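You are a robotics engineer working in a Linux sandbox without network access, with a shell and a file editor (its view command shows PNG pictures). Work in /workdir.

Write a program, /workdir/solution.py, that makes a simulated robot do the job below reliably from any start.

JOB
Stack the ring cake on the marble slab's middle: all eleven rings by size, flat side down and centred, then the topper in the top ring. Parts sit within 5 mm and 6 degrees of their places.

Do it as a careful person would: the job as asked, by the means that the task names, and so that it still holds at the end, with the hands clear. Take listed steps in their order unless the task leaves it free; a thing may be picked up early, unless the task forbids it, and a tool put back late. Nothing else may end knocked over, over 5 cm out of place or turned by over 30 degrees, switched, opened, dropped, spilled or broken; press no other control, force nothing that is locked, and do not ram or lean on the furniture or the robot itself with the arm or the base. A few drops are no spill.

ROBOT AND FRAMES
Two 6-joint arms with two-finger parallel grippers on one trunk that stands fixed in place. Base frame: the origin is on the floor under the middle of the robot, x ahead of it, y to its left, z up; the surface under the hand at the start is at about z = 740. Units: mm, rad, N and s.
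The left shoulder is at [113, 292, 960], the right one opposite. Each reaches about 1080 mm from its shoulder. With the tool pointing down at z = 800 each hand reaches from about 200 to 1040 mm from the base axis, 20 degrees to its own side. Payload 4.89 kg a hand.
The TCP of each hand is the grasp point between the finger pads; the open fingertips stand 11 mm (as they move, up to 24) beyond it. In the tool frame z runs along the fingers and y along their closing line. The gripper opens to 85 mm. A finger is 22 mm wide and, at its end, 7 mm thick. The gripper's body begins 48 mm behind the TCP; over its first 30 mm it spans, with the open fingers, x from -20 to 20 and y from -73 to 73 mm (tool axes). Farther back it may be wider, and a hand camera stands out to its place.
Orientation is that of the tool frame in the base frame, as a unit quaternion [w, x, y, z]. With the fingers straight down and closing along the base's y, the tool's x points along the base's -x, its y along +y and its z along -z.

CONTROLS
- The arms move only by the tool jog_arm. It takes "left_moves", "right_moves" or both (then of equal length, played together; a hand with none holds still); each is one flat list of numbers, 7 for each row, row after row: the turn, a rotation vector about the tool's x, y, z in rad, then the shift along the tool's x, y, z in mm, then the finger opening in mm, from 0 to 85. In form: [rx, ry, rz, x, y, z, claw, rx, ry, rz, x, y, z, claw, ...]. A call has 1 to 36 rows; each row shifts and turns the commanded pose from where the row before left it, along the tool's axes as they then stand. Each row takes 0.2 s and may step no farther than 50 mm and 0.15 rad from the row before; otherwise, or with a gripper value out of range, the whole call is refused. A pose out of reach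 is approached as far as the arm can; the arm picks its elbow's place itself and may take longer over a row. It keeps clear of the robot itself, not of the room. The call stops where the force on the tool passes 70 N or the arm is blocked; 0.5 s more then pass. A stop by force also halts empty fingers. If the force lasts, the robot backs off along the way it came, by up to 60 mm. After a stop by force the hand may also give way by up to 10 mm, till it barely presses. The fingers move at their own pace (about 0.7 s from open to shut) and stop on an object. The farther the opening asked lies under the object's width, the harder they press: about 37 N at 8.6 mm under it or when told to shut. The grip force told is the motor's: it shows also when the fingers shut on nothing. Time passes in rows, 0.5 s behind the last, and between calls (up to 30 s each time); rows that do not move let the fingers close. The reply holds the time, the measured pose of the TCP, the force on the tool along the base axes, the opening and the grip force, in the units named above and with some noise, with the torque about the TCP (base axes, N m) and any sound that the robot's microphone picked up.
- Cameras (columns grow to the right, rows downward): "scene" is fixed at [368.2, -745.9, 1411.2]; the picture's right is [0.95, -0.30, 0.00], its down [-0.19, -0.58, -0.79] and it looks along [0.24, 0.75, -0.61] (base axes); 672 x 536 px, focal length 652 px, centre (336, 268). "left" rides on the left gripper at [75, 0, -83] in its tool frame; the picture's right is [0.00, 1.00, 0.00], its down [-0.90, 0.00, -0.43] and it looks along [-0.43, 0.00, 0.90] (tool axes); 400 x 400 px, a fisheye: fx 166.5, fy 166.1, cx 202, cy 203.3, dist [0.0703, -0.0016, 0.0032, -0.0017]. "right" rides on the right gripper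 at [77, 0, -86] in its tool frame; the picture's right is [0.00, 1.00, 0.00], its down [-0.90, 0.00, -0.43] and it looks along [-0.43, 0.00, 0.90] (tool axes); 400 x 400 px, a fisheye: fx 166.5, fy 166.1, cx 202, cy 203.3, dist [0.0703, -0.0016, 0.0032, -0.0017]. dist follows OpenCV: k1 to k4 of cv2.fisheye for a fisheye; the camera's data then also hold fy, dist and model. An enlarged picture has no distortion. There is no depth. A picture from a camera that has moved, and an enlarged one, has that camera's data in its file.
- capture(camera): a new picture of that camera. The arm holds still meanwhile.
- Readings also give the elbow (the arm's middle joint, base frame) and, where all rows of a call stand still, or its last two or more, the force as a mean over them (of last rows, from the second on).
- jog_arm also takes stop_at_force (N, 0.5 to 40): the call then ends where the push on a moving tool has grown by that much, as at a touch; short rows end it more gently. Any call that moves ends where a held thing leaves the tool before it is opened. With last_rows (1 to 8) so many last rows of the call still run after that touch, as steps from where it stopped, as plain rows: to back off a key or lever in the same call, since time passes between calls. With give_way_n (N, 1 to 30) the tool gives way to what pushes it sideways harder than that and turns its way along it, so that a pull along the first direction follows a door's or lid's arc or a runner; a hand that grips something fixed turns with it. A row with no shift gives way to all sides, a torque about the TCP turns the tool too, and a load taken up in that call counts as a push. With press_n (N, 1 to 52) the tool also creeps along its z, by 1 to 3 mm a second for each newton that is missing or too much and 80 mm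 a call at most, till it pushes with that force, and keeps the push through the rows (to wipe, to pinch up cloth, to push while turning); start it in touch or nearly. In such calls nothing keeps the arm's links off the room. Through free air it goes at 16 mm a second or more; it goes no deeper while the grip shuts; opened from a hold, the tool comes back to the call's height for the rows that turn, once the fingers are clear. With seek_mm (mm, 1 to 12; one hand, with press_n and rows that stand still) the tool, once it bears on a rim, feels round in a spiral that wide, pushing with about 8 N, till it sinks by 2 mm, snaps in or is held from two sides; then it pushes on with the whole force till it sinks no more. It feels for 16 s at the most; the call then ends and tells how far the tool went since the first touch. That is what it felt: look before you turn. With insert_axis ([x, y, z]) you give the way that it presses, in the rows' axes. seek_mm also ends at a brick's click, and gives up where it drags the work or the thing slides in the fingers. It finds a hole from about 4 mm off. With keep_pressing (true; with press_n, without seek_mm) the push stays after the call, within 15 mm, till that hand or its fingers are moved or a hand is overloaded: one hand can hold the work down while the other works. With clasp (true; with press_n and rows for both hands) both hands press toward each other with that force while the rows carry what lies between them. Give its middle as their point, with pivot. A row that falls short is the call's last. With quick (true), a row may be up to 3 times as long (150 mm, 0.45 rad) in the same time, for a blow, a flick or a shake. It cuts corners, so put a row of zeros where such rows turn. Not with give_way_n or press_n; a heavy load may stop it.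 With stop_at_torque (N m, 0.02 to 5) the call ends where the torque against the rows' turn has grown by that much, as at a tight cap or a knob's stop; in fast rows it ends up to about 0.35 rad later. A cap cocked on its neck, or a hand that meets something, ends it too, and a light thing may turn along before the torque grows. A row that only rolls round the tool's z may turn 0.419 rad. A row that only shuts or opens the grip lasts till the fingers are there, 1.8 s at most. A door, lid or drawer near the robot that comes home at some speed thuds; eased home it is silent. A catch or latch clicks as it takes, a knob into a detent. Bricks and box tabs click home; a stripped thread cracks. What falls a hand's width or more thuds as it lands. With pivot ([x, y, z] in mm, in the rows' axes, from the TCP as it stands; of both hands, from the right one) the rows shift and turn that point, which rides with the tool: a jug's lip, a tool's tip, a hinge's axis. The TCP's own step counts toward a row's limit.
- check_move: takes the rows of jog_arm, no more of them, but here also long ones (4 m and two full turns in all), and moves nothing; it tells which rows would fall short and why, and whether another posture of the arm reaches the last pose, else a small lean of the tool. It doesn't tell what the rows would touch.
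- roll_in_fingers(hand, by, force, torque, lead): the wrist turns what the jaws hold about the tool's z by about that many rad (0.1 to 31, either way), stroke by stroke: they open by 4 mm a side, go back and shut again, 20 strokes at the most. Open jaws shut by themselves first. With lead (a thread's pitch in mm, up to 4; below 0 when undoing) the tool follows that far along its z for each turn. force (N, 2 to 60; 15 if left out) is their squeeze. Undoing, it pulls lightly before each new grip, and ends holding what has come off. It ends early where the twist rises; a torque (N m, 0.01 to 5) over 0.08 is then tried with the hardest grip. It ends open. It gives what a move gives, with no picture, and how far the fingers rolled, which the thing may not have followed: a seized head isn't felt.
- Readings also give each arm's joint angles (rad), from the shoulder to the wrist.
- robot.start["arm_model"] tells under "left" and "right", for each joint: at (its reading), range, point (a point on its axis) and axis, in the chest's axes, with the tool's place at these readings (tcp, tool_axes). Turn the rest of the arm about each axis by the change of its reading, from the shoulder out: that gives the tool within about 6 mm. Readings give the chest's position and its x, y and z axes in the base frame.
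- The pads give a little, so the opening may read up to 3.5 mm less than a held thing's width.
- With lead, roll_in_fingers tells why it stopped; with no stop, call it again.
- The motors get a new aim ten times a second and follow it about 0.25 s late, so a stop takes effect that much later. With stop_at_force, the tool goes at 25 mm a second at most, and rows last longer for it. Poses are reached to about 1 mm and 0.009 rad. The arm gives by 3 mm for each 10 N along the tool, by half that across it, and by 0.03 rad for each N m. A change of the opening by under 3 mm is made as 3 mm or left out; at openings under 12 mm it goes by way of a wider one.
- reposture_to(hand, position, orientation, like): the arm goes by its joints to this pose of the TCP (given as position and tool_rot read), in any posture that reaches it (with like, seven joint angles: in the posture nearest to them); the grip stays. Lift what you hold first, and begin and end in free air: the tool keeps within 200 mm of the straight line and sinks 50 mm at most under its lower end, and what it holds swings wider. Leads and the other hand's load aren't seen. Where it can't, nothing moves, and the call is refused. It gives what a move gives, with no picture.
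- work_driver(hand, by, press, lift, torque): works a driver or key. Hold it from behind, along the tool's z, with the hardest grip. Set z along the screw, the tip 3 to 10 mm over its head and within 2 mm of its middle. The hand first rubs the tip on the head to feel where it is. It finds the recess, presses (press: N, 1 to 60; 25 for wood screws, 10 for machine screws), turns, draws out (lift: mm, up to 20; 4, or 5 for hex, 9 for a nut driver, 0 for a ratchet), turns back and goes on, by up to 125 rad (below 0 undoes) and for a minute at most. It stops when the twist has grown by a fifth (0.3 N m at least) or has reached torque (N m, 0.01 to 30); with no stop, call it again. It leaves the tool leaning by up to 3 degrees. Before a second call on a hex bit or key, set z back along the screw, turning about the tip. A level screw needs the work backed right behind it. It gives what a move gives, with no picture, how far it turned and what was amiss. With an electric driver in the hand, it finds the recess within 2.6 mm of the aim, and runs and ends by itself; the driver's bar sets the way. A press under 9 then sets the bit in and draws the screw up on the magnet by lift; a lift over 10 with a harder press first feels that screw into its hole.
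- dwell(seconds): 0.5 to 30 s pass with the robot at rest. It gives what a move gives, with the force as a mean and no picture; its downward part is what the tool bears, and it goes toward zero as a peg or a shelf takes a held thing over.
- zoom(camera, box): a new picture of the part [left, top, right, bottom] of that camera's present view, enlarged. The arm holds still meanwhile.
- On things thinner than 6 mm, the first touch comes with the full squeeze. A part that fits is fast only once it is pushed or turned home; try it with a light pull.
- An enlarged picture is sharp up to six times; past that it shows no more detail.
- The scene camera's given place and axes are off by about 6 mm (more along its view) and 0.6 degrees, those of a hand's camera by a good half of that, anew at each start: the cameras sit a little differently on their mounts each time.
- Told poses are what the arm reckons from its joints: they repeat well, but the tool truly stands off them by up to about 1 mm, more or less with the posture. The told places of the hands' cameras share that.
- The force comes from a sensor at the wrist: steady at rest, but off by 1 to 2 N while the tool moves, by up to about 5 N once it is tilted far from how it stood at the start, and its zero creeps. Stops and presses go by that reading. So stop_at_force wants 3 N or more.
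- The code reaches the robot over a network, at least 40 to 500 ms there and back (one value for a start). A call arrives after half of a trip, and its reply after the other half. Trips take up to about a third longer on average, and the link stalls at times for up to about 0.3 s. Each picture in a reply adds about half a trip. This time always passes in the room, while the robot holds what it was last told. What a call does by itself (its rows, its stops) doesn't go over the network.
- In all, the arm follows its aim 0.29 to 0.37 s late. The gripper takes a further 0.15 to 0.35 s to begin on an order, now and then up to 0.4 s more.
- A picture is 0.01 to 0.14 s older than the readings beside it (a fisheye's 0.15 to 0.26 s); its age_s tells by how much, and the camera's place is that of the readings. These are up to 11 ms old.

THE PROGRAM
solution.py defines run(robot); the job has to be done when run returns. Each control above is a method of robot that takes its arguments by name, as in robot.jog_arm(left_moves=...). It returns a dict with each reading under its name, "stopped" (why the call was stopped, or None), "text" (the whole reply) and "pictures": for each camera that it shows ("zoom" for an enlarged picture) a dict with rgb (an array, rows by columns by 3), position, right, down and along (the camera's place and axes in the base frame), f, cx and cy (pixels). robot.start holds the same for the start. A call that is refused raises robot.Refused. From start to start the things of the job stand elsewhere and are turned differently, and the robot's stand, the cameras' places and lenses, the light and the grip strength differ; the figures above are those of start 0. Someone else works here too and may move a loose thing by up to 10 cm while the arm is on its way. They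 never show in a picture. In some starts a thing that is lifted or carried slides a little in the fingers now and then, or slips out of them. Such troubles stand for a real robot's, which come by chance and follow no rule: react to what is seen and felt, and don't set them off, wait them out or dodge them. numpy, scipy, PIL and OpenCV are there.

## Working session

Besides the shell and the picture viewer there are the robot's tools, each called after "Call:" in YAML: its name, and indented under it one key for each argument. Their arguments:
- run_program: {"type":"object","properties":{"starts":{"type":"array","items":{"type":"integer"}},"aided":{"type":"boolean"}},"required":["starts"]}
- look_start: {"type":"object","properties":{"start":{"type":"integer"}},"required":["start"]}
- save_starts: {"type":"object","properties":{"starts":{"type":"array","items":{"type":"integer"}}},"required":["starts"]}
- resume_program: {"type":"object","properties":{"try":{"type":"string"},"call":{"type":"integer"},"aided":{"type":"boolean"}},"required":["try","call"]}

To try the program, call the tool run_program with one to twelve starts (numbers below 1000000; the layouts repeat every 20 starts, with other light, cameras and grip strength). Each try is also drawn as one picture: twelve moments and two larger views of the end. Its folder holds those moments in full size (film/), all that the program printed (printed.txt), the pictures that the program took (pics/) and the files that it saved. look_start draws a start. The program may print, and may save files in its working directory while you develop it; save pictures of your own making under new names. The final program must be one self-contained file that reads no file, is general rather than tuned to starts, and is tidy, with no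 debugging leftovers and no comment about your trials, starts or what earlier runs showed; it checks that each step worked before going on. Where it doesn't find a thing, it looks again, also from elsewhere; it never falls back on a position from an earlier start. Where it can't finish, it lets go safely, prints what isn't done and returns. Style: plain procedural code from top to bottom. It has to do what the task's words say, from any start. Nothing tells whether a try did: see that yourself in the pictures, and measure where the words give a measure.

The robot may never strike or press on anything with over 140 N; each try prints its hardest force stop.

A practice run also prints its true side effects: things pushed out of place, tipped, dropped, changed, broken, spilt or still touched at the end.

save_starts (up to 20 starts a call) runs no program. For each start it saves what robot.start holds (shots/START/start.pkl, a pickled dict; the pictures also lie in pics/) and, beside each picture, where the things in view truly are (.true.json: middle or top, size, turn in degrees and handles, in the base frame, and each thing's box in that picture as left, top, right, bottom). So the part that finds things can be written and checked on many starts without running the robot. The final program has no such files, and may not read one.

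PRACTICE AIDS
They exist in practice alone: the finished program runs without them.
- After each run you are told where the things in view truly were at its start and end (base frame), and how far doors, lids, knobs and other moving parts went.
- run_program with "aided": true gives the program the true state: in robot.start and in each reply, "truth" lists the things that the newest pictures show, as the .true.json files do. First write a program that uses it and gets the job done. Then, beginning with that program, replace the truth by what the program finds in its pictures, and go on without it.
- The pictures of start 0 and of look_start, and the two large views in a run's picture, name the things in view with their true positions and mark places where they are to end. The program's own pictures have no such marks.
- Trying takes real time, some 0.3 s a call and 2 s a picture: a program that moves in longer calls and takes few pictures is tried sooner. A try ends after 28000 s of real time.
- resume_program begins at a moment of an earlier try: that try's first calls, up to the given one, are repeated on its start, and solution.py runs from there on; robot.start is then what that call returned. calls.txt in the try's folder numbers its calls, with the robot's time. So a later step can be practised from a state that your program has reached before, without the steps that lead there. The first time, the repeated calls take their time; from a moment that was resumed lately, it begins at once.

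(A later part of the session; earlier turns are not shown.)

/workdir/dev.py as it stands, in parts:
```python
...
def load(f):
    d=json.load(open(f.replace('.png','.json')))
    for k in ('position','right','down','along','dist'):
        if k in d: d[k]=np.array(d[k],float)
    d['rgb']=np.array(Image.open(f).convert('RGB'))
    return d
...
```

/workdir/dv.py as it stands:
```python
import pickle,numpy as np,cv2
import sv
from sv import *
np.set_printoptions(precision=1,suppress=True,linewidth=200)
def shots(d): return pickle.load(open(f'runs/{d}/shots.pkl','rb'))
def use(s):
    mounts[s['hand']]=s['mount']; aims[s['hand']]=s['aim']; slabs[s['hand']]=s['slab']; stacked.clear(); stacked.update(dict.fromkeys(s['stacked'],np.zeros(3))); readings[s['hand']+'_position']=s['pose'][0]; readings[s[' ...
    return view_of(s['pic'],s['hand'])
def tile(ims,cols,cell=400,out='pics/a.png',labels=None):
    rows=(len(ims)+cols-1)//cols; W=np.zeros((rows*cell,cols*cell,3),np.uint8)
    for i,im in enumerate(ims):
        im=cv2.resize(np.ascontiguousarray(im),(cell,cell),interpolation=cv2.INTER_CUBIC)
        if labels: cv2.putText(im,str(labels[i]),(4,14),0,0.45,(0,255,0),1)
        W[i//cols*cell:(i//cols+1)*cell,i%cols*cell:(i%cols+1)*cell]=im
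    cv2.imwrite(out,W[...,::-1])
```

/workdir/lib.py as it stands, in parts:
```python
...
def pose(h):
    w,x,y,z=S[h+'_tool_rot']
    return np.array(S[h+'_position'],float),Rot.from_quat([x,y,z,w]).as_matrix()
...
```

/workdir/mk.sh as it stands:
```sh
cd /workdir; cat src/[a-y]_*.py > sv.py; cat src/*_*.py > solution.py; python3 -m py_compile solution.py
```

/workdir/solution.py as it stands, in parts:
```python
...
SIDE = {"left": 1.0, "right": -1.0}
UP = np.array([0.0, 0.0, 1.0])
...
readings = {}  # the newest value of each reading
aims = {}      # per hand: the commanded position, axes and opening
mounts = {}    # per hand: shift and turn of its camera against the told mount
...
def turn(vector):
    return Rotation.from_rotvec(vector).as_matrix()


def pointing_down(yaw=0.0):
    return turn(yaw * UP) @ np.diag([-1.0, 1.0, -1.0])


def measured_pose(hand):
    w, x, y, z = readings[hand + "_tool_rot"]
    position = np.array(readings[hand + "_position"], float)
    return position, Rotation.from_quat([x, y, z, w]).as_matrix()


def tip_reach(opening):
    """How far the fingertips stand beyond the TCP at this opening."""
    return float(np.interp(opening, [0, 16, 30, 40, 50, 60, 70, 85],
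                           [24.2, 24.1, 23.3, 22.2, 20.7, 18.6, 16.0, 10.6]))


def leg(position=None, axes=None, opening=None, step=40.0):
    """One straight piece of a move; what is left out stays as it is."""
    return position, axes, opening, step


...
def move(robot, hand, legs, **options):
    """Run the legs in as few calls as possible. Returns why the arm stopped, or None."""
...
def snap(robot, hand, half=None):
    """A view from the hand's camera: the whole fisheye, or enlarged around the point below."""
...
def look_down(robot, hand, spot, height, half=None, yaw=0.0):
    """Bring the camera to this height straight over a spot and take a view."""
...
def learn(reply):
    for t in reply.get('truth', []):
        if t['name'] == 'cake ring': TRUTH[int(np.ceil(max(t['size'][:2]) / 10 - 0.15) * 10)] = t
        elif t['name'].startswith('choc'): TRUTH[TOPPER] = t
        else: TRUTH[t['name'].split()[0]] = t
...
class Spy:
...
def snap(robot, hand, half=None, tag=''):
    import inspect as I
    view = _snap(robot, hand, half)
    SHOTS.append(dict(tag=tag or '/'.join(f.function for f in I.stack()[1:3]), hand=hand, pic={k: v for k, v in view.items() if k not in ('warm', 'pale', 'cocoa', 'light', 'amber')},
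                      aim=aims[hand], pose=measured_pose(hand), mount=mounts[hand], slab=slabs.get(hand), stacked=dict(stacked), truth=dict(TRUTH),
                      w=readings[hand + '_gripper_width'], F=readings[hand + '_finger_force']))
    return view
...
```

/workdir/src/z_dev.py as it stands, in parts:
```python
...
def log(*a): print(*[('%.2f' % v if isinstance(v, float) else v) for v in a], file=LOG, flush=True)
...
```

View /workdir/runs/034_start5/film.png

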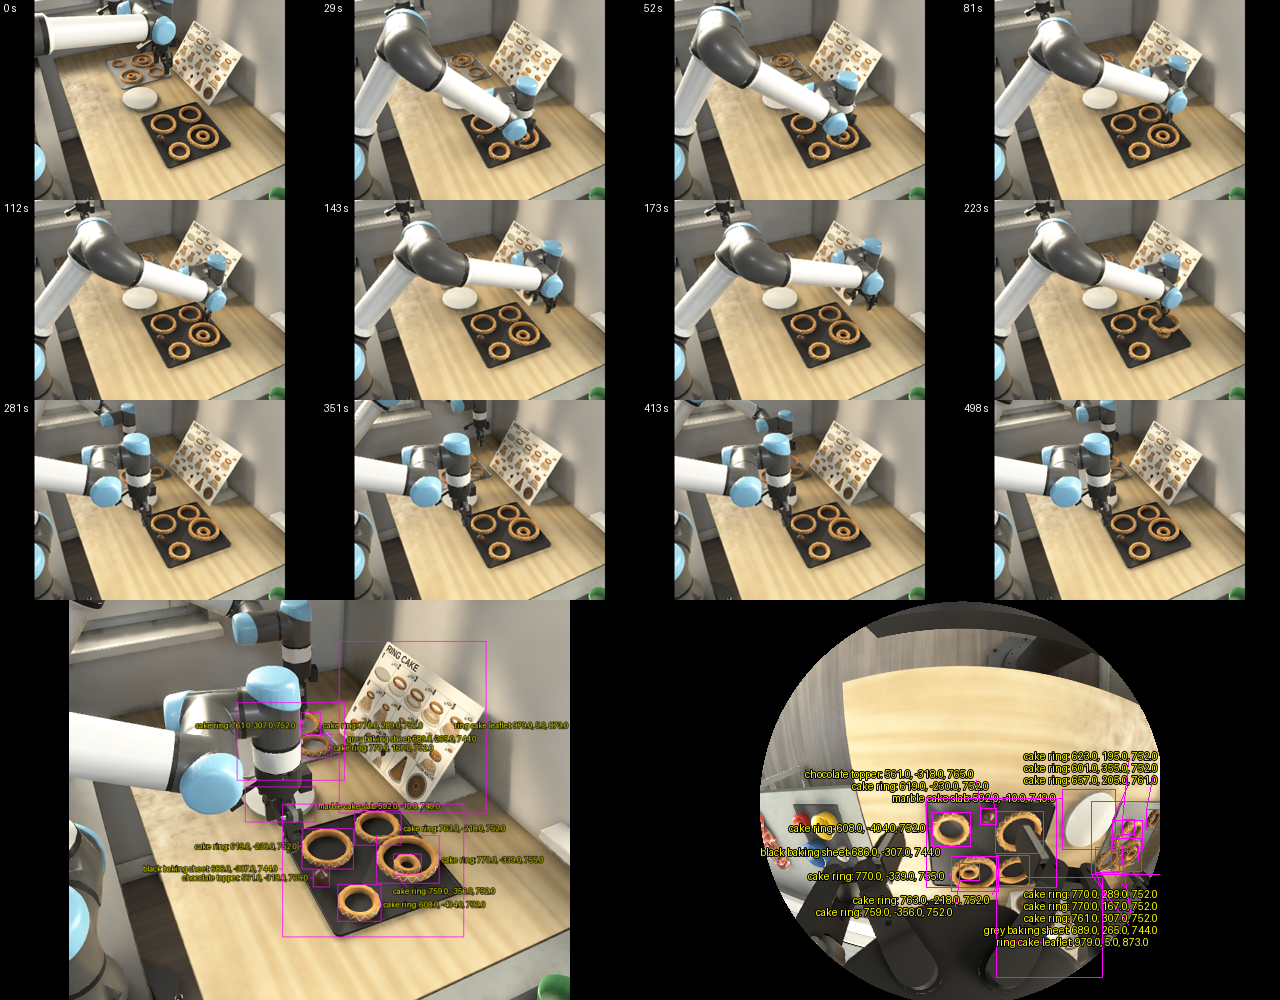

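```bash
cd /workdir && cat > t15.py <<'E'
from dv import *
for s in shots('034_start5'):
    if abs(s['pic']['position'][2]-960)<5 and s['slab'] is not None:
        t=s['truth']; print(s['hand'],[(k,t[k]['centre'],t[k]['yaw']) for k in ((140,60) if s['hand']=='right' else (150,70)) if k in t])
E
python3 t15.py; sed -n 20,50p runs/034_start5/calls.txt | cut -c1-200; ls runs/034_start5/pics | head -30
```

```text
right [(140, [743.0, -375.0, 752.0], 128.0), (60, [743.0, -375.0, 752.0], 88.0)]
right [(140, [743.0, -375.0, 752.0], 129.0), (60, [743.0, -375.0, 752.0], 88.0)]
right [(140, [748.0, -371.0, 752.0], 130.0), (60, [743.0, -375.0, 752.0], 88.0)]
right [(140, [755.0, -367.0, 752.0], 131.0), (60, [746.0, -372.0, 752.0], 87.0)]
right [(140, [758.0, -361.0, 752.0], 132.0), (60, [746.0, -372.0, 752.0], 87.0)]
right [(140, [764.0, -355.0, 752.0], 134.0), (60, [748.0, -371.0, 752.0], 87.0)]
right [(140, [767.0, -347.0, 752.0], 133.0), (60, [755.0, -363.0, 752.0], 87.0)]
right [(140, [770.0, -339.0, 755.0], 135.0), (60, [759.0, -356.0, 752.0], 90.0)]
left [(150, [746.0, 325.0, 752.0], 90.0), (70, [746.0, 325.0, 752.0], 50.0)]
left [(150, [746.0, 325.0, 752.0], 90.0), (70, [745.0, 325.0, 752.0], 50.0)]
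left [(150, [754.0, 326.0, 752.0], 91.0), (70, [747.0, 325.0, 752.0], 49.0)]
left [(150, [763.0, 317.0, 752.0], 84.0), (70, [749.0, 324.0, 752.0], 49.0)]
left [(150, [768.0, 309.0, 752.0], 82.0), (70, [751.0, 323.0, 752.0], 49.0)]
left [(150, [769.0, 300.0, 752.0], 82.0), (70, [758.0, 316.0, 752.0], 50.0)]
left [(150, [764.0, 295.0, 752.0], 81.0), (70, [758.0, 312.0, 752.0], 51.0)]
left [(150, [770.0, 289.0, 752.0], 80.0), (70, [761.0, 307.0, 752.0], 51.0)]
left [(150, [770.0, 289.0, 752.0], 80.0), (70, [761.0, 307.0, 752.0], 51.0)]
left [(150, [770.0, 289.0, 752.0], 80.0), (70, [761.0, 307.0, 752.0], 51.0)]
20 45.8 s jog_arm
21 46.1 s capture
22 49.3 s jog_arm
23 52.0 s jog_arm
24 55.0 s jog_arm
25 55.3 s zoom
26 58.6 s jog_arm
27 58.9 s capture
28 60.1 s jog_arm
29 63.2 s jog_arm
30 66.9 s jog_arm
31 67.2 s capture
32 75.0 s jog_arm
33 75.3 s capture
34 78.5 s jog_arm
35 81.3 s jog_arm
36 85.2 s jog_arm
37 85.4 s zoom
38 89.3 s jog_arm
39 89.5 s capture
40 90.8 s jog_arm
41 94.1 s jog_arm
42 97.8 s jog_arm
43 98.0 s capture
44 105.8 s jog_arm
45 106.1 s capture
46 109.3 s jog_arm
47 112.0 s jog_arm
48 115.0 s jog_arm
49 115.3 s zoom
50 118.2 s jog_arm
000_left.json
000_left.png
000_right.json
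000_right.png
000_scene.json
000_scene.png
004_right.json
004_right.png
006_zoom.json
006_zoom.png
009_zoom.json
009_zoom.png
011_zoom.json
011_zoom.png
014_right.json
014_right.png
016_zoom.json
016_zoom.png
019_right.json
019_right.png
024_right.json
024_right.png
027_right.json
027_right.png
032_zoom.json
032_zoom.png
035_right.json
035_right.png
040_right.json
040_right.png
```

```bash
cd /workdir && ls runs/034_start5/pics | grep right.png | tr '\n' ' '; python3 - <<'E'
from dv import *
import glob
F=sorted(glob.glob('runs/034_start5/pics/*_right.png'))[3:12]
tile([cv2.imread(f)[90:350,70:330,::-1] for f in F],3,440,labels=[f[-13:] for f in F])
E
```

```text
000_right.png 004_right.png 014_right.png 019_right.png 024_right.png 027_right.png 035_right.png 040_right.png 043_right.png 051_right.png 056_right.png 059_right.png 067_right.png 072_right.png 075_right.png 082_right.png 087_right.png 090_right.png 097_right.png 102_right.png 104_right.png 111_right.png 116_right.png 119_right.png 
```

View /workdir/pics/a.png

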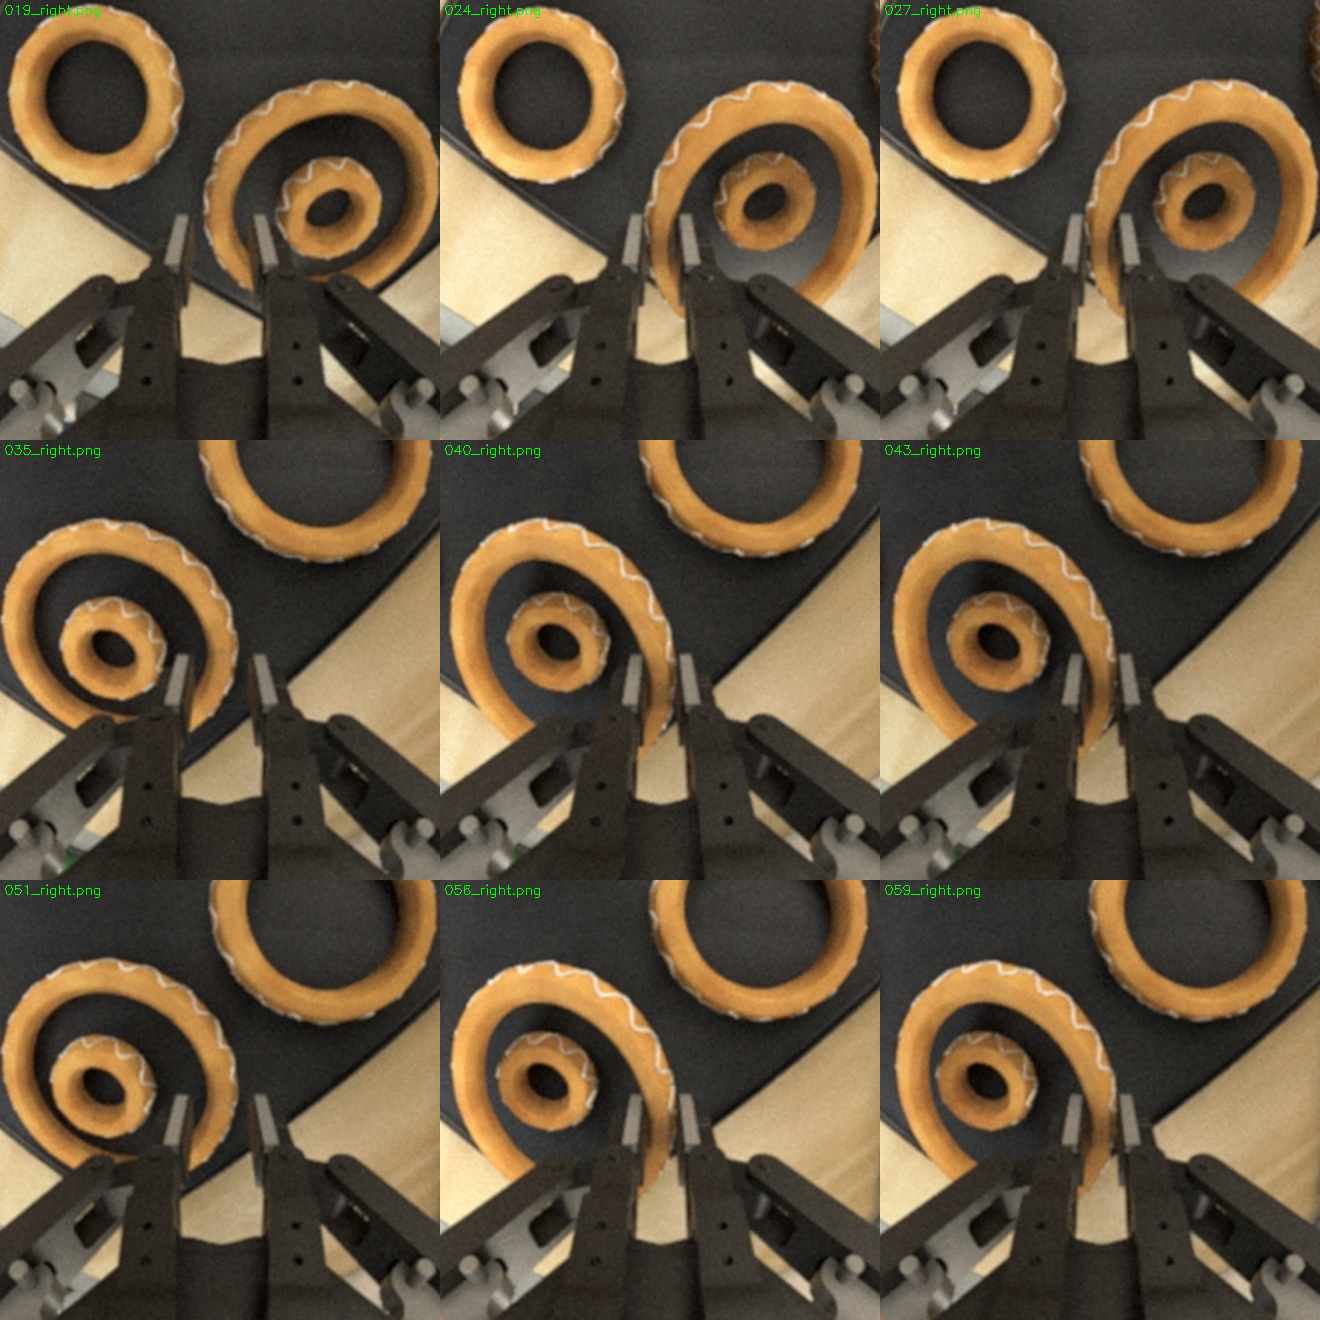

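```bash
cd /workdir && cat > t16.py <<'E'
from dv import *
import glob,json
for st in (2,5,3,26):
    run=f'034_start{st}'; L=[l.strip() for l in open(f'runs/{run}/log.txt') if ' ph ' in l]
    Z=[s for s in shots(run) if abs(s['pic']['position'][2]-960)<5 and s['slab'] is not None and s['tag'].split('/')[-1] in('run','trial')]
    ev=[]
    for f in sorted(glob.glob(f'runs/{run}/pics/*.json')):
        if 'true' in f: continue
        j=json.load(open(f))
        if 'zoom' not in f and 'scene' not in f and 865<j['position'][2]<888:
            ax=np.array([j['right'],j['down'],j['along']]); y=ax[0]; x=np.cross(y,[0,0,-1]); ev.append(np.array(j['position'])-76*x)
    print(st,len(L),len(ev),len(Z))
    k=0; last=None; zi=-1
    for l,p in zip(L,ev):
        d=int(l.split()[0])
        if d!=last: zi+=1
        c=np.array(Z[zi]['truth'][d]['centre']); zi+=1
        a=np.degrees(np.arctan2(*(p-c)[1::-1]))
        if d!=last: a0=ap=a
        print('  ',d,'%4.0f %4.0f'%((a-a0+180)%360-180,(a-ap+180)%360-180),l.split(':')[1].replace('moved','mv')); last=d; ap=a
E
python3 t16.py
```

```text
2 21 21 24
   140    0    0  w13.9/7 t0 | w13.9/8 t0 mv 1 dent 0.1
   140    4    4  w13.6/10 t1 | w13.6/10 t1 mv 1 dent 0.0
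   140    5    1  w13.6/9 t1 | w13.6/9 t1 mv 1 dent 0.0
   140    2   -3  w13.9/8 t1 | w13.9/8 t0 mv 1 dent 0.1
   140    1   -1  w13.6/10 t0 | w13.6/9 t1 mv 1 dent 0.0
   140  -23  -24  NOPICK mv 6 dent 0.1
   140    3   27  w13.6/10 t0 | w11.2/0 t0 STOP mv 2 dent 0.0
   150    0    0  w13.9/8 t1 | w13.9/8 t1 mv 1 dent 0.7
   150  -21  -21  w13.9/8 t0 | w13.6/8 t1 mv 1 dent 0.0
   150   -4   16  w13.6/6 t1 | w13.6/7 t2 mv 1 dent 0.1
   150    0    4  w13.9/6 t0 | w13.9/6 t1 mv 0 dent 0.0
   150  -20  -20  w13.9/9 t0 | w13.6/9 t2 mv 1 dent 0.1
   150  -20    0  w13.6/8 t1 | w13.6/9 t1 mv 1 dent 0.1
   150   -4   15  NOPICK mv 4 dent 0.1
   130    0    0  w13.9/9 t0 | w13.6/9 t0 mv 1 dent 0.1
   130  -21  -21  w13.6/10 t0 | w13.6/9 t0 mv 1 dent 0.1
   130    3   24  w13.9/8 t0 | w13.6/8 t0 mv 0 dent 0.0
   130    0   -3  w13.9/8 t0 | w13.9/7 t1 mv 1 dent 0.1
   130  -24  -24  w13.9/8 t0 | w13.9/9 t0 mv 0 dent 0.1
   130   -2   21  w13.9/9 t1 | w13.6/8 t1 mv 1 dent 0.1
   130    1    4  w13.6/10 t0 | w13.6/8 t0 mv 1 dent 0.1
5 15 15 18
   140    0    0  w13.5/8 t1 | w13.5/7 t1 mv 0 dent 0.3
   140 -179 -179  w13.5/6 t5 | w13.5/6 t5 mv 6 dent 0.3
   140 -174    5  w13.5/6 t5 | w14.0/6 t6 mv 8 dent 0.3
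   140 -153   20  w13.5/6 t2 | w14.0/5 t2 mv 7 dent 0.2
   140 -177  -24  w13.5/6 t5 | w14.0/6 t8 mv 8 dent 0.1
   140 -176    1  w13.5/7 t4 | w13.5/7 t4 mv 9 dent 0.0
   140 -152   25  w13.3/8 t1 | w13.5/7 t1 mv 9 dent 1.8
   150    0    0  w13.5/7 t1 | w13.5/7 t1 mv 0 dent 0.8
   150 -134 -134  w13.3/8 t2 | w13.3/7 t1 mv 8 dent 1.3
   150  159  -67  w13.5/7 t5 | w13.3/6 t9 mv 13 dent 0.3
   150  149  -10  w14.0/7 t5 | w14.0/6 t6 mv 9 dent 0.1
   150  149    0  w14.0/6 t5 | w13.5/6 t6 mv 9 dent 0.1
   150   83  -66  w13.3/7 t1 | w13.3/7 t3 mv 7 dent 0.4
   150  146   63  w13.5/8 t2 | w13.5/7 t2 mv 8 dent 0.8
   130    0    0  w13.5/7 t1 | w10.4/0 t9 STOP mv 35 dent 3.8
3 21 21 24
   140    0    0  w14.0/7 t1 | w14.0/5 t2 mv 1 dent 0.1
   140    1    1  w14.0/6 t1 | w14.0/6 t1 mv 1 dent 0.2
   140 -177 -178  w14.0/6 t2 | w13.6/6 t3 mv 0 dent 0.1
   140   -0  176  w14.4/6 t1 | w14.0/5 t1 mv 1 dent 0.1
   140   -1   -1  w14.0/5 t2 | w14.0/5 t2 mv 1 dent 0.3
   140   27   28  w14.0/7 t1 | w14.0/5 t1 mv 1 dent 0.3
   140    4  -23  w14.0/6 t1 | w14.0/6 t1 mv 1 dent 0.2
   150    0    0  w14.4/7 t1 | w14.4/6 t12 mv 1 dent 0.1
   150  177  177  w14.4/7 t1 | w14.0/6 t1 mv 0 dent 0.1
   150 -179    5  w14.0/6 t3 | w11.2/0 t0 STOP mv 4 dent 0.1
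   150   -3  176  w14.4/6 t10 | w14.4/5 t13 STOP mv 15 dent 0.1
   150 -161 -159  w14.4/8 t1 | w14.0/6 t2 mv 1 dent 0.1
   150 -160    2  w14.0/5 t2 | w13.2/5 t12 mv 1 dent 0.0
   150  -95   64  w14.0/7 t1 | w14.0/5 t5 mv 5 dent 0.1
   130    0    0  w14.4/7 t1 | w14.0/5 t1 mv 0 dent 0.8
   130   20   20  w14.0/5 t0 | w14.0/5 t1 mv 0 dent 0.1
   130   24    4  w14.0/5 t1 | w14.0/5 t1 mv 2 dent 0.1
   130    1  -23  w14.4/6 t1 | w14.0/4 t1 mv 1 dent 0.1
   130    2    1  w14.0/5 t1 | w14.0/5 t1 mv 1 dent 0.0
   130   -1   -4  w14.0/7 t1 | w14.0/4 t2 mv 0 dent 0.1
   130    2    3  w14.0/5 t1 | w14.0/6 t1 mv 0 dent 0.1
26 21 21 24
   140    0    0  w13.5/10 t0 | w13.5/9 t1 mv 0 dent 0.9
   140    3    3  w13.5/9 t0 | w11.5/0 t0 STOP mv 9 dent 0.1
   140   20   16  w13.5/8 t0 | w13.5/8 t1 mv 2 dent 0.0
   140    1  -19  w14.0/6 t1 | w14.0/6 t4 mv 1 dent 0.1
   140    1    0  w13.5/10 t1 | w13.5/5 t3 mv 1 dent 2.1
   140   22   21  w13.5/7 t1 | w13.5/7 t1 mv 1 dent 0.2
   140    3  -19  w13.5/8 t0 | w13.5/8 t0 mv 1 dent 0.2
   150    0    0  w14.0/9 t0 | w13.5/8 t1 mv 1 dent 1.2
   150   24   24  w13.5/9 t0 | w13.5/8 t4 mv 1 dent 0.3
   150   -5  -29  w13.5/7 t1 | w13.5/8 t1 mv 1 dent 0.1
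   150   -1    4  w14.0/9 t1 | w14.0/5 t2 mv 1 dent 0.1
   150   19   20  w13.5/9 t0 | w13.5/9 t0 mv 1 dent 0.3
   150    4  -15  w13.5/8 t1 | w13.5/8 t1 mv 1 dent 0.1
   150    1   -4  w13.5/10 t1 | w13.5/9 t1 mv 1 dent 0.2
   130    0    0  w14.0/8 t0 | w13.5/8 t3 mv 1 dent 1.8
   130   -2   -2  w13.5/10 t0 | w13.5/5 t1 mv 1 dent 1.9
   130   27   28  w13.5/7 t1 | w13.2/6 t2 mv 1 dent 0.1
   130   -0  -27  w13.5/7 t0 | w14.0/5 t0 mv 0 dent 0.0
   130    1    1  w13.5/6 t0 | w13.5/6 t1 mv 0 dent 0.1
   130   26   25  w13.5/8 t1 | w13.5/7 t1 mv 1 dent 0.1
   130   -0  -26  w13.5/6 t0 | w13.5/7 t1 mv 0 dent 0.1
```

```bash
cd /workdir && cat > probe13.py <<'E'
def move2(robot, steps, **options):
    """steps: list of (dict hand->(position, axes, opening), step)"""
    rows = {h: [] for h in SIDE}; cur = dict(aims)
    for goals, step in steps:
        G = {}
        for h in SIDE:
            g = goals.get(h, (None, None, None)); G[h] = tuple(c if x is None else x for x, c in zip(g, cur[h]))
        spins = {h: Rotation.from_matrix(cur[h][1].T @ G[h][1]).as_rotvec() for h in SIDE}
        n = int(np.ceil(max([1] + [np.linalg.norm(G[h][0] - cur[h][0]) / step - 1e-6 for h in SIDE] + [np.linalg.norm(spins[h]) / .14 for h in SIDE])))
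        for h in SIDE:
            p, a, _ = cur[h]
            for _ in range(n):
                rows[h].append([float(v) for v in (*(spins[h] / n), *(a.T @ (G[h][0] - p) / n), G[h][2])]); a = a @ turn(spins[h] / n)
            cur[h] = G[h]
    for f in range(0, len(rows['left']), 36):
        readings.update(robot.jog_arm(**{h + '_moves': sum(rows[h][f:f + 36], []) for h in SIDE}, **options))
        if readings['stopped']:
            for h in SIDE: aims[h] = (*measured_pose(h), cur[h][2])
            return readings['stopped']
    aims.update(cur)
def shift(v, step): return ({h: (CUR[h] + v, None, None) for h in SIDE}, step)
CUR = {}
def trial(robot, d):
    t = TRUTH[d]; C = np.array([*t['centre'][:2], 744.]); near = 'left' if C[1] > 0 else 'right'; far = 'right' if near == 'left' else 'left'
    u = C - (60, 420 * SIDE[far], 744); log(d, 'distance', np.linalg.norm(u)); u /= np.linalg.norm(u)
    inward = {far: u, near: -u}; tilt = {far: np.radians(25), near: np.radians(8)}; OP = 30; pose = {}
    for h in SIDE:
        ax = turn(tilt[h] * np.cross(-UP, inward[h])) @ pointing_down(np.arctan2(u[1], u[0]))
        side = ax[:, 0] * np.sign(ax[:, 0] @ inward[h])
        corner = C - inward[h] * (np.sqrt(d * d / 4 - 15 ** 2) + 6) + 22 * np.sin(tilt[h]) * UP
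        pose[h] = (corner - 11 * side - tip_reach(OP) * ax[:, 2], ax)
    log('up', move2(robot, [({h: (np.array([*aims[h][0][:2], 900]), None, None) for h in SIDE}, 40), ({h: (pose[h][0] + 130 * UP, pose[h][1], OP) for h in SIDE}, 40), ({h: (pose[h][0] + 22 * UP, None, None) for h in SIDE}, 25), ({}, 1), ({}, 1)]),
        [measured_pose(h)[0] - aims[h][0] for h in SIDE], [readings[h + '_joint angles'] for h in SIDE])
    for h in SIDE: snap(robot, h, tag='hover')
    for h in SIDE:
        st = move(robot, h, [leg(pose[h][0] - 5 * UP, step=2), leg()], stop_at_force=4)
        log(h, 'floor', st is not None, aims[h][0] - pose[h][0]); move(robot, h, [leg(aims[h][0] + 0.7 * UP), leg(), leg()])
    def forces():
        readings.update(robot.dwell(seconds=0.6)); return {h: np.array(readings[h + '_ft_force']) for h in SIDE}
    f0 = forces(); base = {h: aims[h][0] for h in SIDE}
    def rd():
        f = forces(); return ' '.join('%s in %.1f z %.1f w%.1f/%.1f' % (h[0], -(f[h] - f0[h]) @ inward[h], (f[h] - f0[h])[2], readings[h + '_gripper_width'], readings[h + '_finger_force']) for h in SIDE), max(-(f[h] - f0[h]) @ inward[h] for h in SIDE)
    for k in (4, 5, 6, 6.5, 7, 7.5, 8, 8.5, 9, 10, 11, 12, 14, 16):
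        st = move2(robot, [({h: (base[h] + k * inward[h], None, None) for h in SIDE}, 2), ({}, 1)])
        o, F = rd(); log('  k', k, st, o)
        if F > 3.2: break
    snap(robot, near, tag='clasp'); CUR.update({h: aims[h][0] for h in SIDE})
    for name, steps in (('lift', [shift(4 * UP, 4), shift(35 * UP, 10)]), ('about', [shift(35 * UP + (-60, -60 * SIDE[near], 0), 20), shift(35 * UP, 20)]), ('high', [shift(90 * UP, 20), shift(35 * UP, 20)])):
        st = move2(robot, steps + [({}, 1)] * 2); snap(robot, near, tag=name); t = TRUTH[d]
        log(' ', name, st, rd()[0], np.array(t['centre']) - C - 43 * UP, t['tilt'], t['size'])
    move2(robot, [shift(7 * UP, 10), shift(1 * UP, 2), ({}, 1), ({h: (base[h] + UP, None, None) for h in SIDE}, 3), ({h: (base[h] + 100 * UP, None, None) for h in SIDE}, 20)])
    snap(robot, near); log('  after', np.array(TRUTH[d]['centre']) - C)
    move2(robot, [({h: (np.array([500, 300 * SIDE[h], 950.]), pointing_down(), None) for h in SIDE}, 40)])
def run(robot):
    learn(robot.start); robot = Spy(robot); readings.update(robot.start)
    for hand in SIDE:
        aims[hand] = (*measured_pose(hand), 85.0); mounts[hand] = np.zeros(6)
    for hand in SIDE: look_down(robot, hand, (600, SIDE[hand] * 290), 1080)
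    for d in (130, 150, 140): trial(robot, d)
    pickle.dump(SHOTS, open('shots.pkl', 'wb'))
E
sh mk.sh; cat probe13.py >> solution.py
```

```text
(no output)
```

Call:
run_program:
  starts: [2]
  aided: true

```text
start 2: the program ran to its end; ended at 223 s after 149 calls; force stops 0; side effects: cake ring0 broken; picture: runs/035_start2/film.png
truly, at the start (base frame, mm): marble cake slab middle [599.0, -29.0, 749.0], turned -95.0 degrees; cake ring middle [742.0, 319.0, 752.0], turned 90.0 degrees; cake ring middle [748.0, -371.0, 752.0], turned 130.0 degrees; cake ring middle [619.0, 188.0, 752.0], turned 170.0 degrees; cake ring middle [618.0, -231.0, 752.0], turned -150.0 degrees; cake ring middle [764.0, -221.0, 752.0], turned -110.0 degrees; cake ring middle [767.0, 169.0, 752.0], turned -70.0 degrees; cake ring middle [613.0, -405.0, 752.0], turned -30.0 degrees; cake ring middle [597.0, 366.0, 752.0], turned -110.0 degrees; cake ring middle [742.0, 319.0, 752.0], turned 50.0 degrees; cake ring middle [748.0, -371.0, 752.0], turned 90.0 degrees; cake ring middle [619.0, 188.0, 752.0], turned 130.0 degrees; chocolate topper middle [563.0, -321.0, 765.0], turned 90.0 degrees; grey baking sheet middle [684.0, 258.0, 744.0], turned -90.0 degrees; black baking sheet middle [688.0, -305.0, 744.0], turned -90.0 degrees
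truly, at the end (base frame, mm): marble cake slab middle [599.0, -29.0, 749.0], turned -95.0 degrees; cake ring middle [748.0, 306.0, 751.0], turned 91.0 degrees; cake ring middle [702.0, -321.0, 764.0], turned 126.0 degrees; cake ring middle [611.0, 179.0, 751.0], turned 173.0 degrees; cake ring middle [616.0, -228.0, 752.0], turned -150.0 degrees; cake ring middle [764.0, -221.0, 752.0], turned -110.0 degrees; cake ring middle [767.0, 169.0, 752.0], turned -70.0 degrees; cake ring middle [613.0, -405.0, 752.0], turned -30.0 degrees; cake ring middle [597.0, 366.0, 752.0], turned -110.0 degrees; cake ring middle [742.0, 319.0, 752.0], turned 50.0 degrees; cake ring middle [748.0, -371.0, 752.0], turned 90.0 degrees; cake ring middle [619.0, 188.0, 752.0], turned 130.0 degrees; chocolate topper middle [563.0, -321.0, 765.0], turned 90.0 degrees; grey baking sheet middle [684.0, 258.0, 744.0], turned -90.0 degrees; black baking sheet middle [688.0, -305.0, 744.0], turned -90.0 degrees
```

```bash
cd /workdir; cat mk.sh; wc -l src/*; cat runs/035_start2/log.txt | head -80
```

```text
cd /workdir; cat src/[a-y]_*.py > sv.py; cat src/*_*.py > solution.py; python3 -m py_compile solution.py
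   37 src/a_head.py
   91 src/b_move.py
  222 src/c_see.py
  388 src/d_job.py
   50 src/z_dev.py
  788 total
130 distance 825.92
up None [array([-0.3,  0. , -0. ]), array([-0. , -0.5,  0.4])] [[0.019, 0.632, 0.0, 1.674, 2.208, 1.468, 0.838], [0.614, 0.731, 0.0, 1.735, 2.894, 1.48, -0.194]]
left floor True [ 0.2  0.1 -0. ]
right floor True [ 0.1 -0.5 -0.9]
  k 4 None l in 0.1 z -0.3 w30.4/0.2 r in 0.0 z -0.3 w30.1/0.0
  k 5 None l in 0.3 z -0.5 w30.4/0.0 r in 0.0 z -0.1 w30.1/0.1
  k 6 None l in 0.4 z -1.0 w30.4/0.1 r in 0.2 z -0.7 w30.1/0.1
  k 6.50 None l in 0.6 z -0.8 w30.4/0.0 r in 0.2 z -0.7 w30.1/0.2
  k 7 None l in 0.4 z -0.6 w30.4/0.0 r in -0.0 z -0.5 w30.1/0.1
  k 7.50 None l in 0.3 z -0.5 w30.4/0.1 r in -0.1 z -0.6 w30.1/0.1
  k 8 None l in 1.1 z -0.3 w30.4/0.1 r in 0.2 z 0.9 w30.1/0.1
  k 8.50 None l in 0.6 z -0.7 w30.4/0.0 r in 0.0 z -0.1 w30.1/0.0
  k 9 None l in 1.1 z -0.7 w30.4/0.1 r in 0.7 z 0.4 w30.1/0.2
  k 10 None l in 1.5 z -0.6 w30.4/0.1 r in 1.1 z -0.4 w30.1/0.5
  k 11 None l in 1.4 z -0.7 w30.4/0.5 r in 0.9 z 0.0 w30.1/0.1
  k 12 None l in 2.2 z -0.5 w30.4/0.1 r in 1.6 z -0.4 w30.1/0.2
  k 14 None l in 3.7 z -1.1 w30.4/0.1 r in 3.6 z -0.4 w30.1/0.4
  lift None l in 2.7 z -0.9 w30.4/0.2 r in 2.0 z -0.9 w30.1/0.7 [-1. -1. -3.] 3 [130.0, 130.0, 16.0]
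  about None l in -0.4 z -0.4 w30.4/0.1 r in -0.2 z -0.4 w30.1/0.2 [ -4.  -1. -35.] 0 [130.0, 130.0, 16.0]
  high None l in -0.1 z -0.2 w30.4/0.0 r in -0.2 z 0.4 w30.1/0.1 [ -4.  -1. -35.] 0 [130.0, 130.0, 16.0]
  after [-4. -1.  7.]
150 distance 1005.61
up None [array([-0.7,  0.2, -0. ]), array([0.5, 1.8, 0.1])] [[-0.166, 0.848, 0.0, 1.258, 2.0, 1.485, 0.656], [0.66, 1.047, 0.0, 1.066, 2.545, 1.503, -0.152]]
left floor True [-0.6  0.6  0.4]
right floor True [ 0.6  1.5 -0.9]
  k 4 None l in -0.2 z -0.8 w30.4/0.1 r in 0.2 z 0.4 w30.1/0.1
  k 5 None l in -0.1 z -0.8 w30.4/0.1 r in -0.0 z 0.3 w30.1/0.1
  k 6 None l in 0.2 z -0.7 w30.4/0.0 r in 0.4 z -0.3 w30.1/0.1
  k 6.50 None l in 0.5 z -0.6 w30.4/0.1 r in 0.3 z -0.2 w30.1/0.1
  k 7 None l in 0.1 z -0.8 w30.4/0.2 r in 0.6 z -0.5 w30.1/0.1
  k 7.50 None l in -0.1 z -0.5 w30.4/0.0 r in 0.3 z -0.6 w30.1/0.1
  k 8 None l in 0.2 z -0.5 w30.4/0.2 r in 0.5 z -0.2 w30.1/0.1
  k 8.50 None l in 0.3 z -0.6 w30.4/0.0 r in 0.1 z 0.1 w30.1/0.0
  k 9 None l in 0.1 z -0.3 w30.4/0.0 r in 0.3 z 0.1 w30.1/0.0
  k 10 None l in 0.9 z -0.2 w30.4/0.1 r in 0.9 z 0.0 w30.1/0.0
  k 11 None l in 0.8 z -0.4 w30.4/0.1 r in 1.2 z 0.0 w30.1/0.0
  k 12 None l in 1.3 z -0.8 w30.4/0.0 r in 1.3 z -0.1 w30.1/0.1
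  k 14 None l in 2.5 z -0.7 w30.4/0.2 r in 3.1 z -0.1 w30.1/0.1
  k 16 None l in 3.6 z -0.6 w30.4/0.0 r in 4.7 z -0.2 w30.1/0.3
  lift None l in 3.6 z -1.3 w30.4/0.1 r in 4.3 z -0.7 w30.1/0.3 [ 1.  0. -1.] 4 [150.0, 150.0, 16.0]
  about None l in 2.5 z -0.8 w30.4/0.0 r in 2.8 z -0.5 w30.1/0.3 [ 1. -1. -8.] 22 [150.0, 150.0, 16.0]
  high None l in -0.6 z -0.4 w30.4/0.0 r in 0.2 z -0.4 w30.1/0.1 [  7. -13. -35.] 0 [150.0, 150.0, 16.0]
  after [  6. -13.   7.]
140 distance 1048.34
up None [array([-1.4, -0.5, -2.1]), array([-0.7, -0. , -0. ])] [[0.7, 1.169, 0.0, 0.815, 2.417, 1.506, -0.145], [-0.23, 0.853, 0.0, 1.246, 1.981, 1.492, 0.618]]
left floor True [-1.4  0.  -0.4]
right floor True [-0.3 -0.3 -0.8]
  k 4 None l in 0.6 z -0.1 w30.4/0.0 r in -0.5 z -0.1 w30.1/0.0
  k 5 None l in 0.5 z 0.0 w30.4/0.0 r in -0.3 z 0.4 w30.1/0.0
  k 6 None l in 0.2 z 0.2 w30.4/0.0 r in -0.2 z 0.0 w30.1/0.0
  k 6.50 None l in 0.1 z 0.2 w30.4/0.1 r in -0.4 z -0.1 w30.1/0.1
  k 7 None l in 0.1 z -0.1 w30.4/0.1 r in -0.2 z -0.1 w30.1/0.1
  k 7.50 None l in 0.4 z -0.2 w30.4/0.0 r in -0.0 z 0.2 w30.1/0.1
  k 8 None l in 0.1 z 0.3 w30.4/0.1 r in -0.3 z 0.0 w30.1/0.0
  k 8.50 None l in 0.5 z -0.2 w30.4/0.1 r in -0.0 z 0.0 w30.1/0.2
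  k 9 None l in 0.3 z -0.3 w30.4/0.1 r in -0.2 z 0.3 w30.1/0.1
  k 10 None l in 0.7 z 0.2 w30.4/0.0 r in 0.0 z -0.1 w30.1/0.1
  k 11 None l in 1.0 z -0.1 w30.4/0.0 r in 0.8 z 0.4 w30.1/0.1
  k 12 None l in 1.4 z 0.1 w30.4/0.5 r in 1.2 z 0.5 w30.1/0.1
  k 14 None l in 2.5 z -0.1 w30.4/0.4 r in 2.2 z 0.9 w30.1/0.1
  k 16 None l in 3.2 z -0.3 w30.4/0.2 r in 3.5 z 1.5 w30.1/0.1
  lift None l in 2.5 z -0.7 w30.4/0.1 r in 1.8 z -0.6 w30.1/0.1 [ 0.  2. -8.] 23 [140.0, 140.0, 16.0]
  about None l in 0.2 z -0.1 w30.4/0.1 r in -0.3 z 0.0 w30.1/0.0 [-46.  50. -23.] 10 [140.0, 140.0, 16.0]
  high None l in -0.3 z -0.1 w30.4/0.1 r in -0.4 z 0.4 w30.1/0.0 [-46.  50. -23.] 10 [140.0, 140.0, 16.0]
  after [-46.  50.  20.]
```

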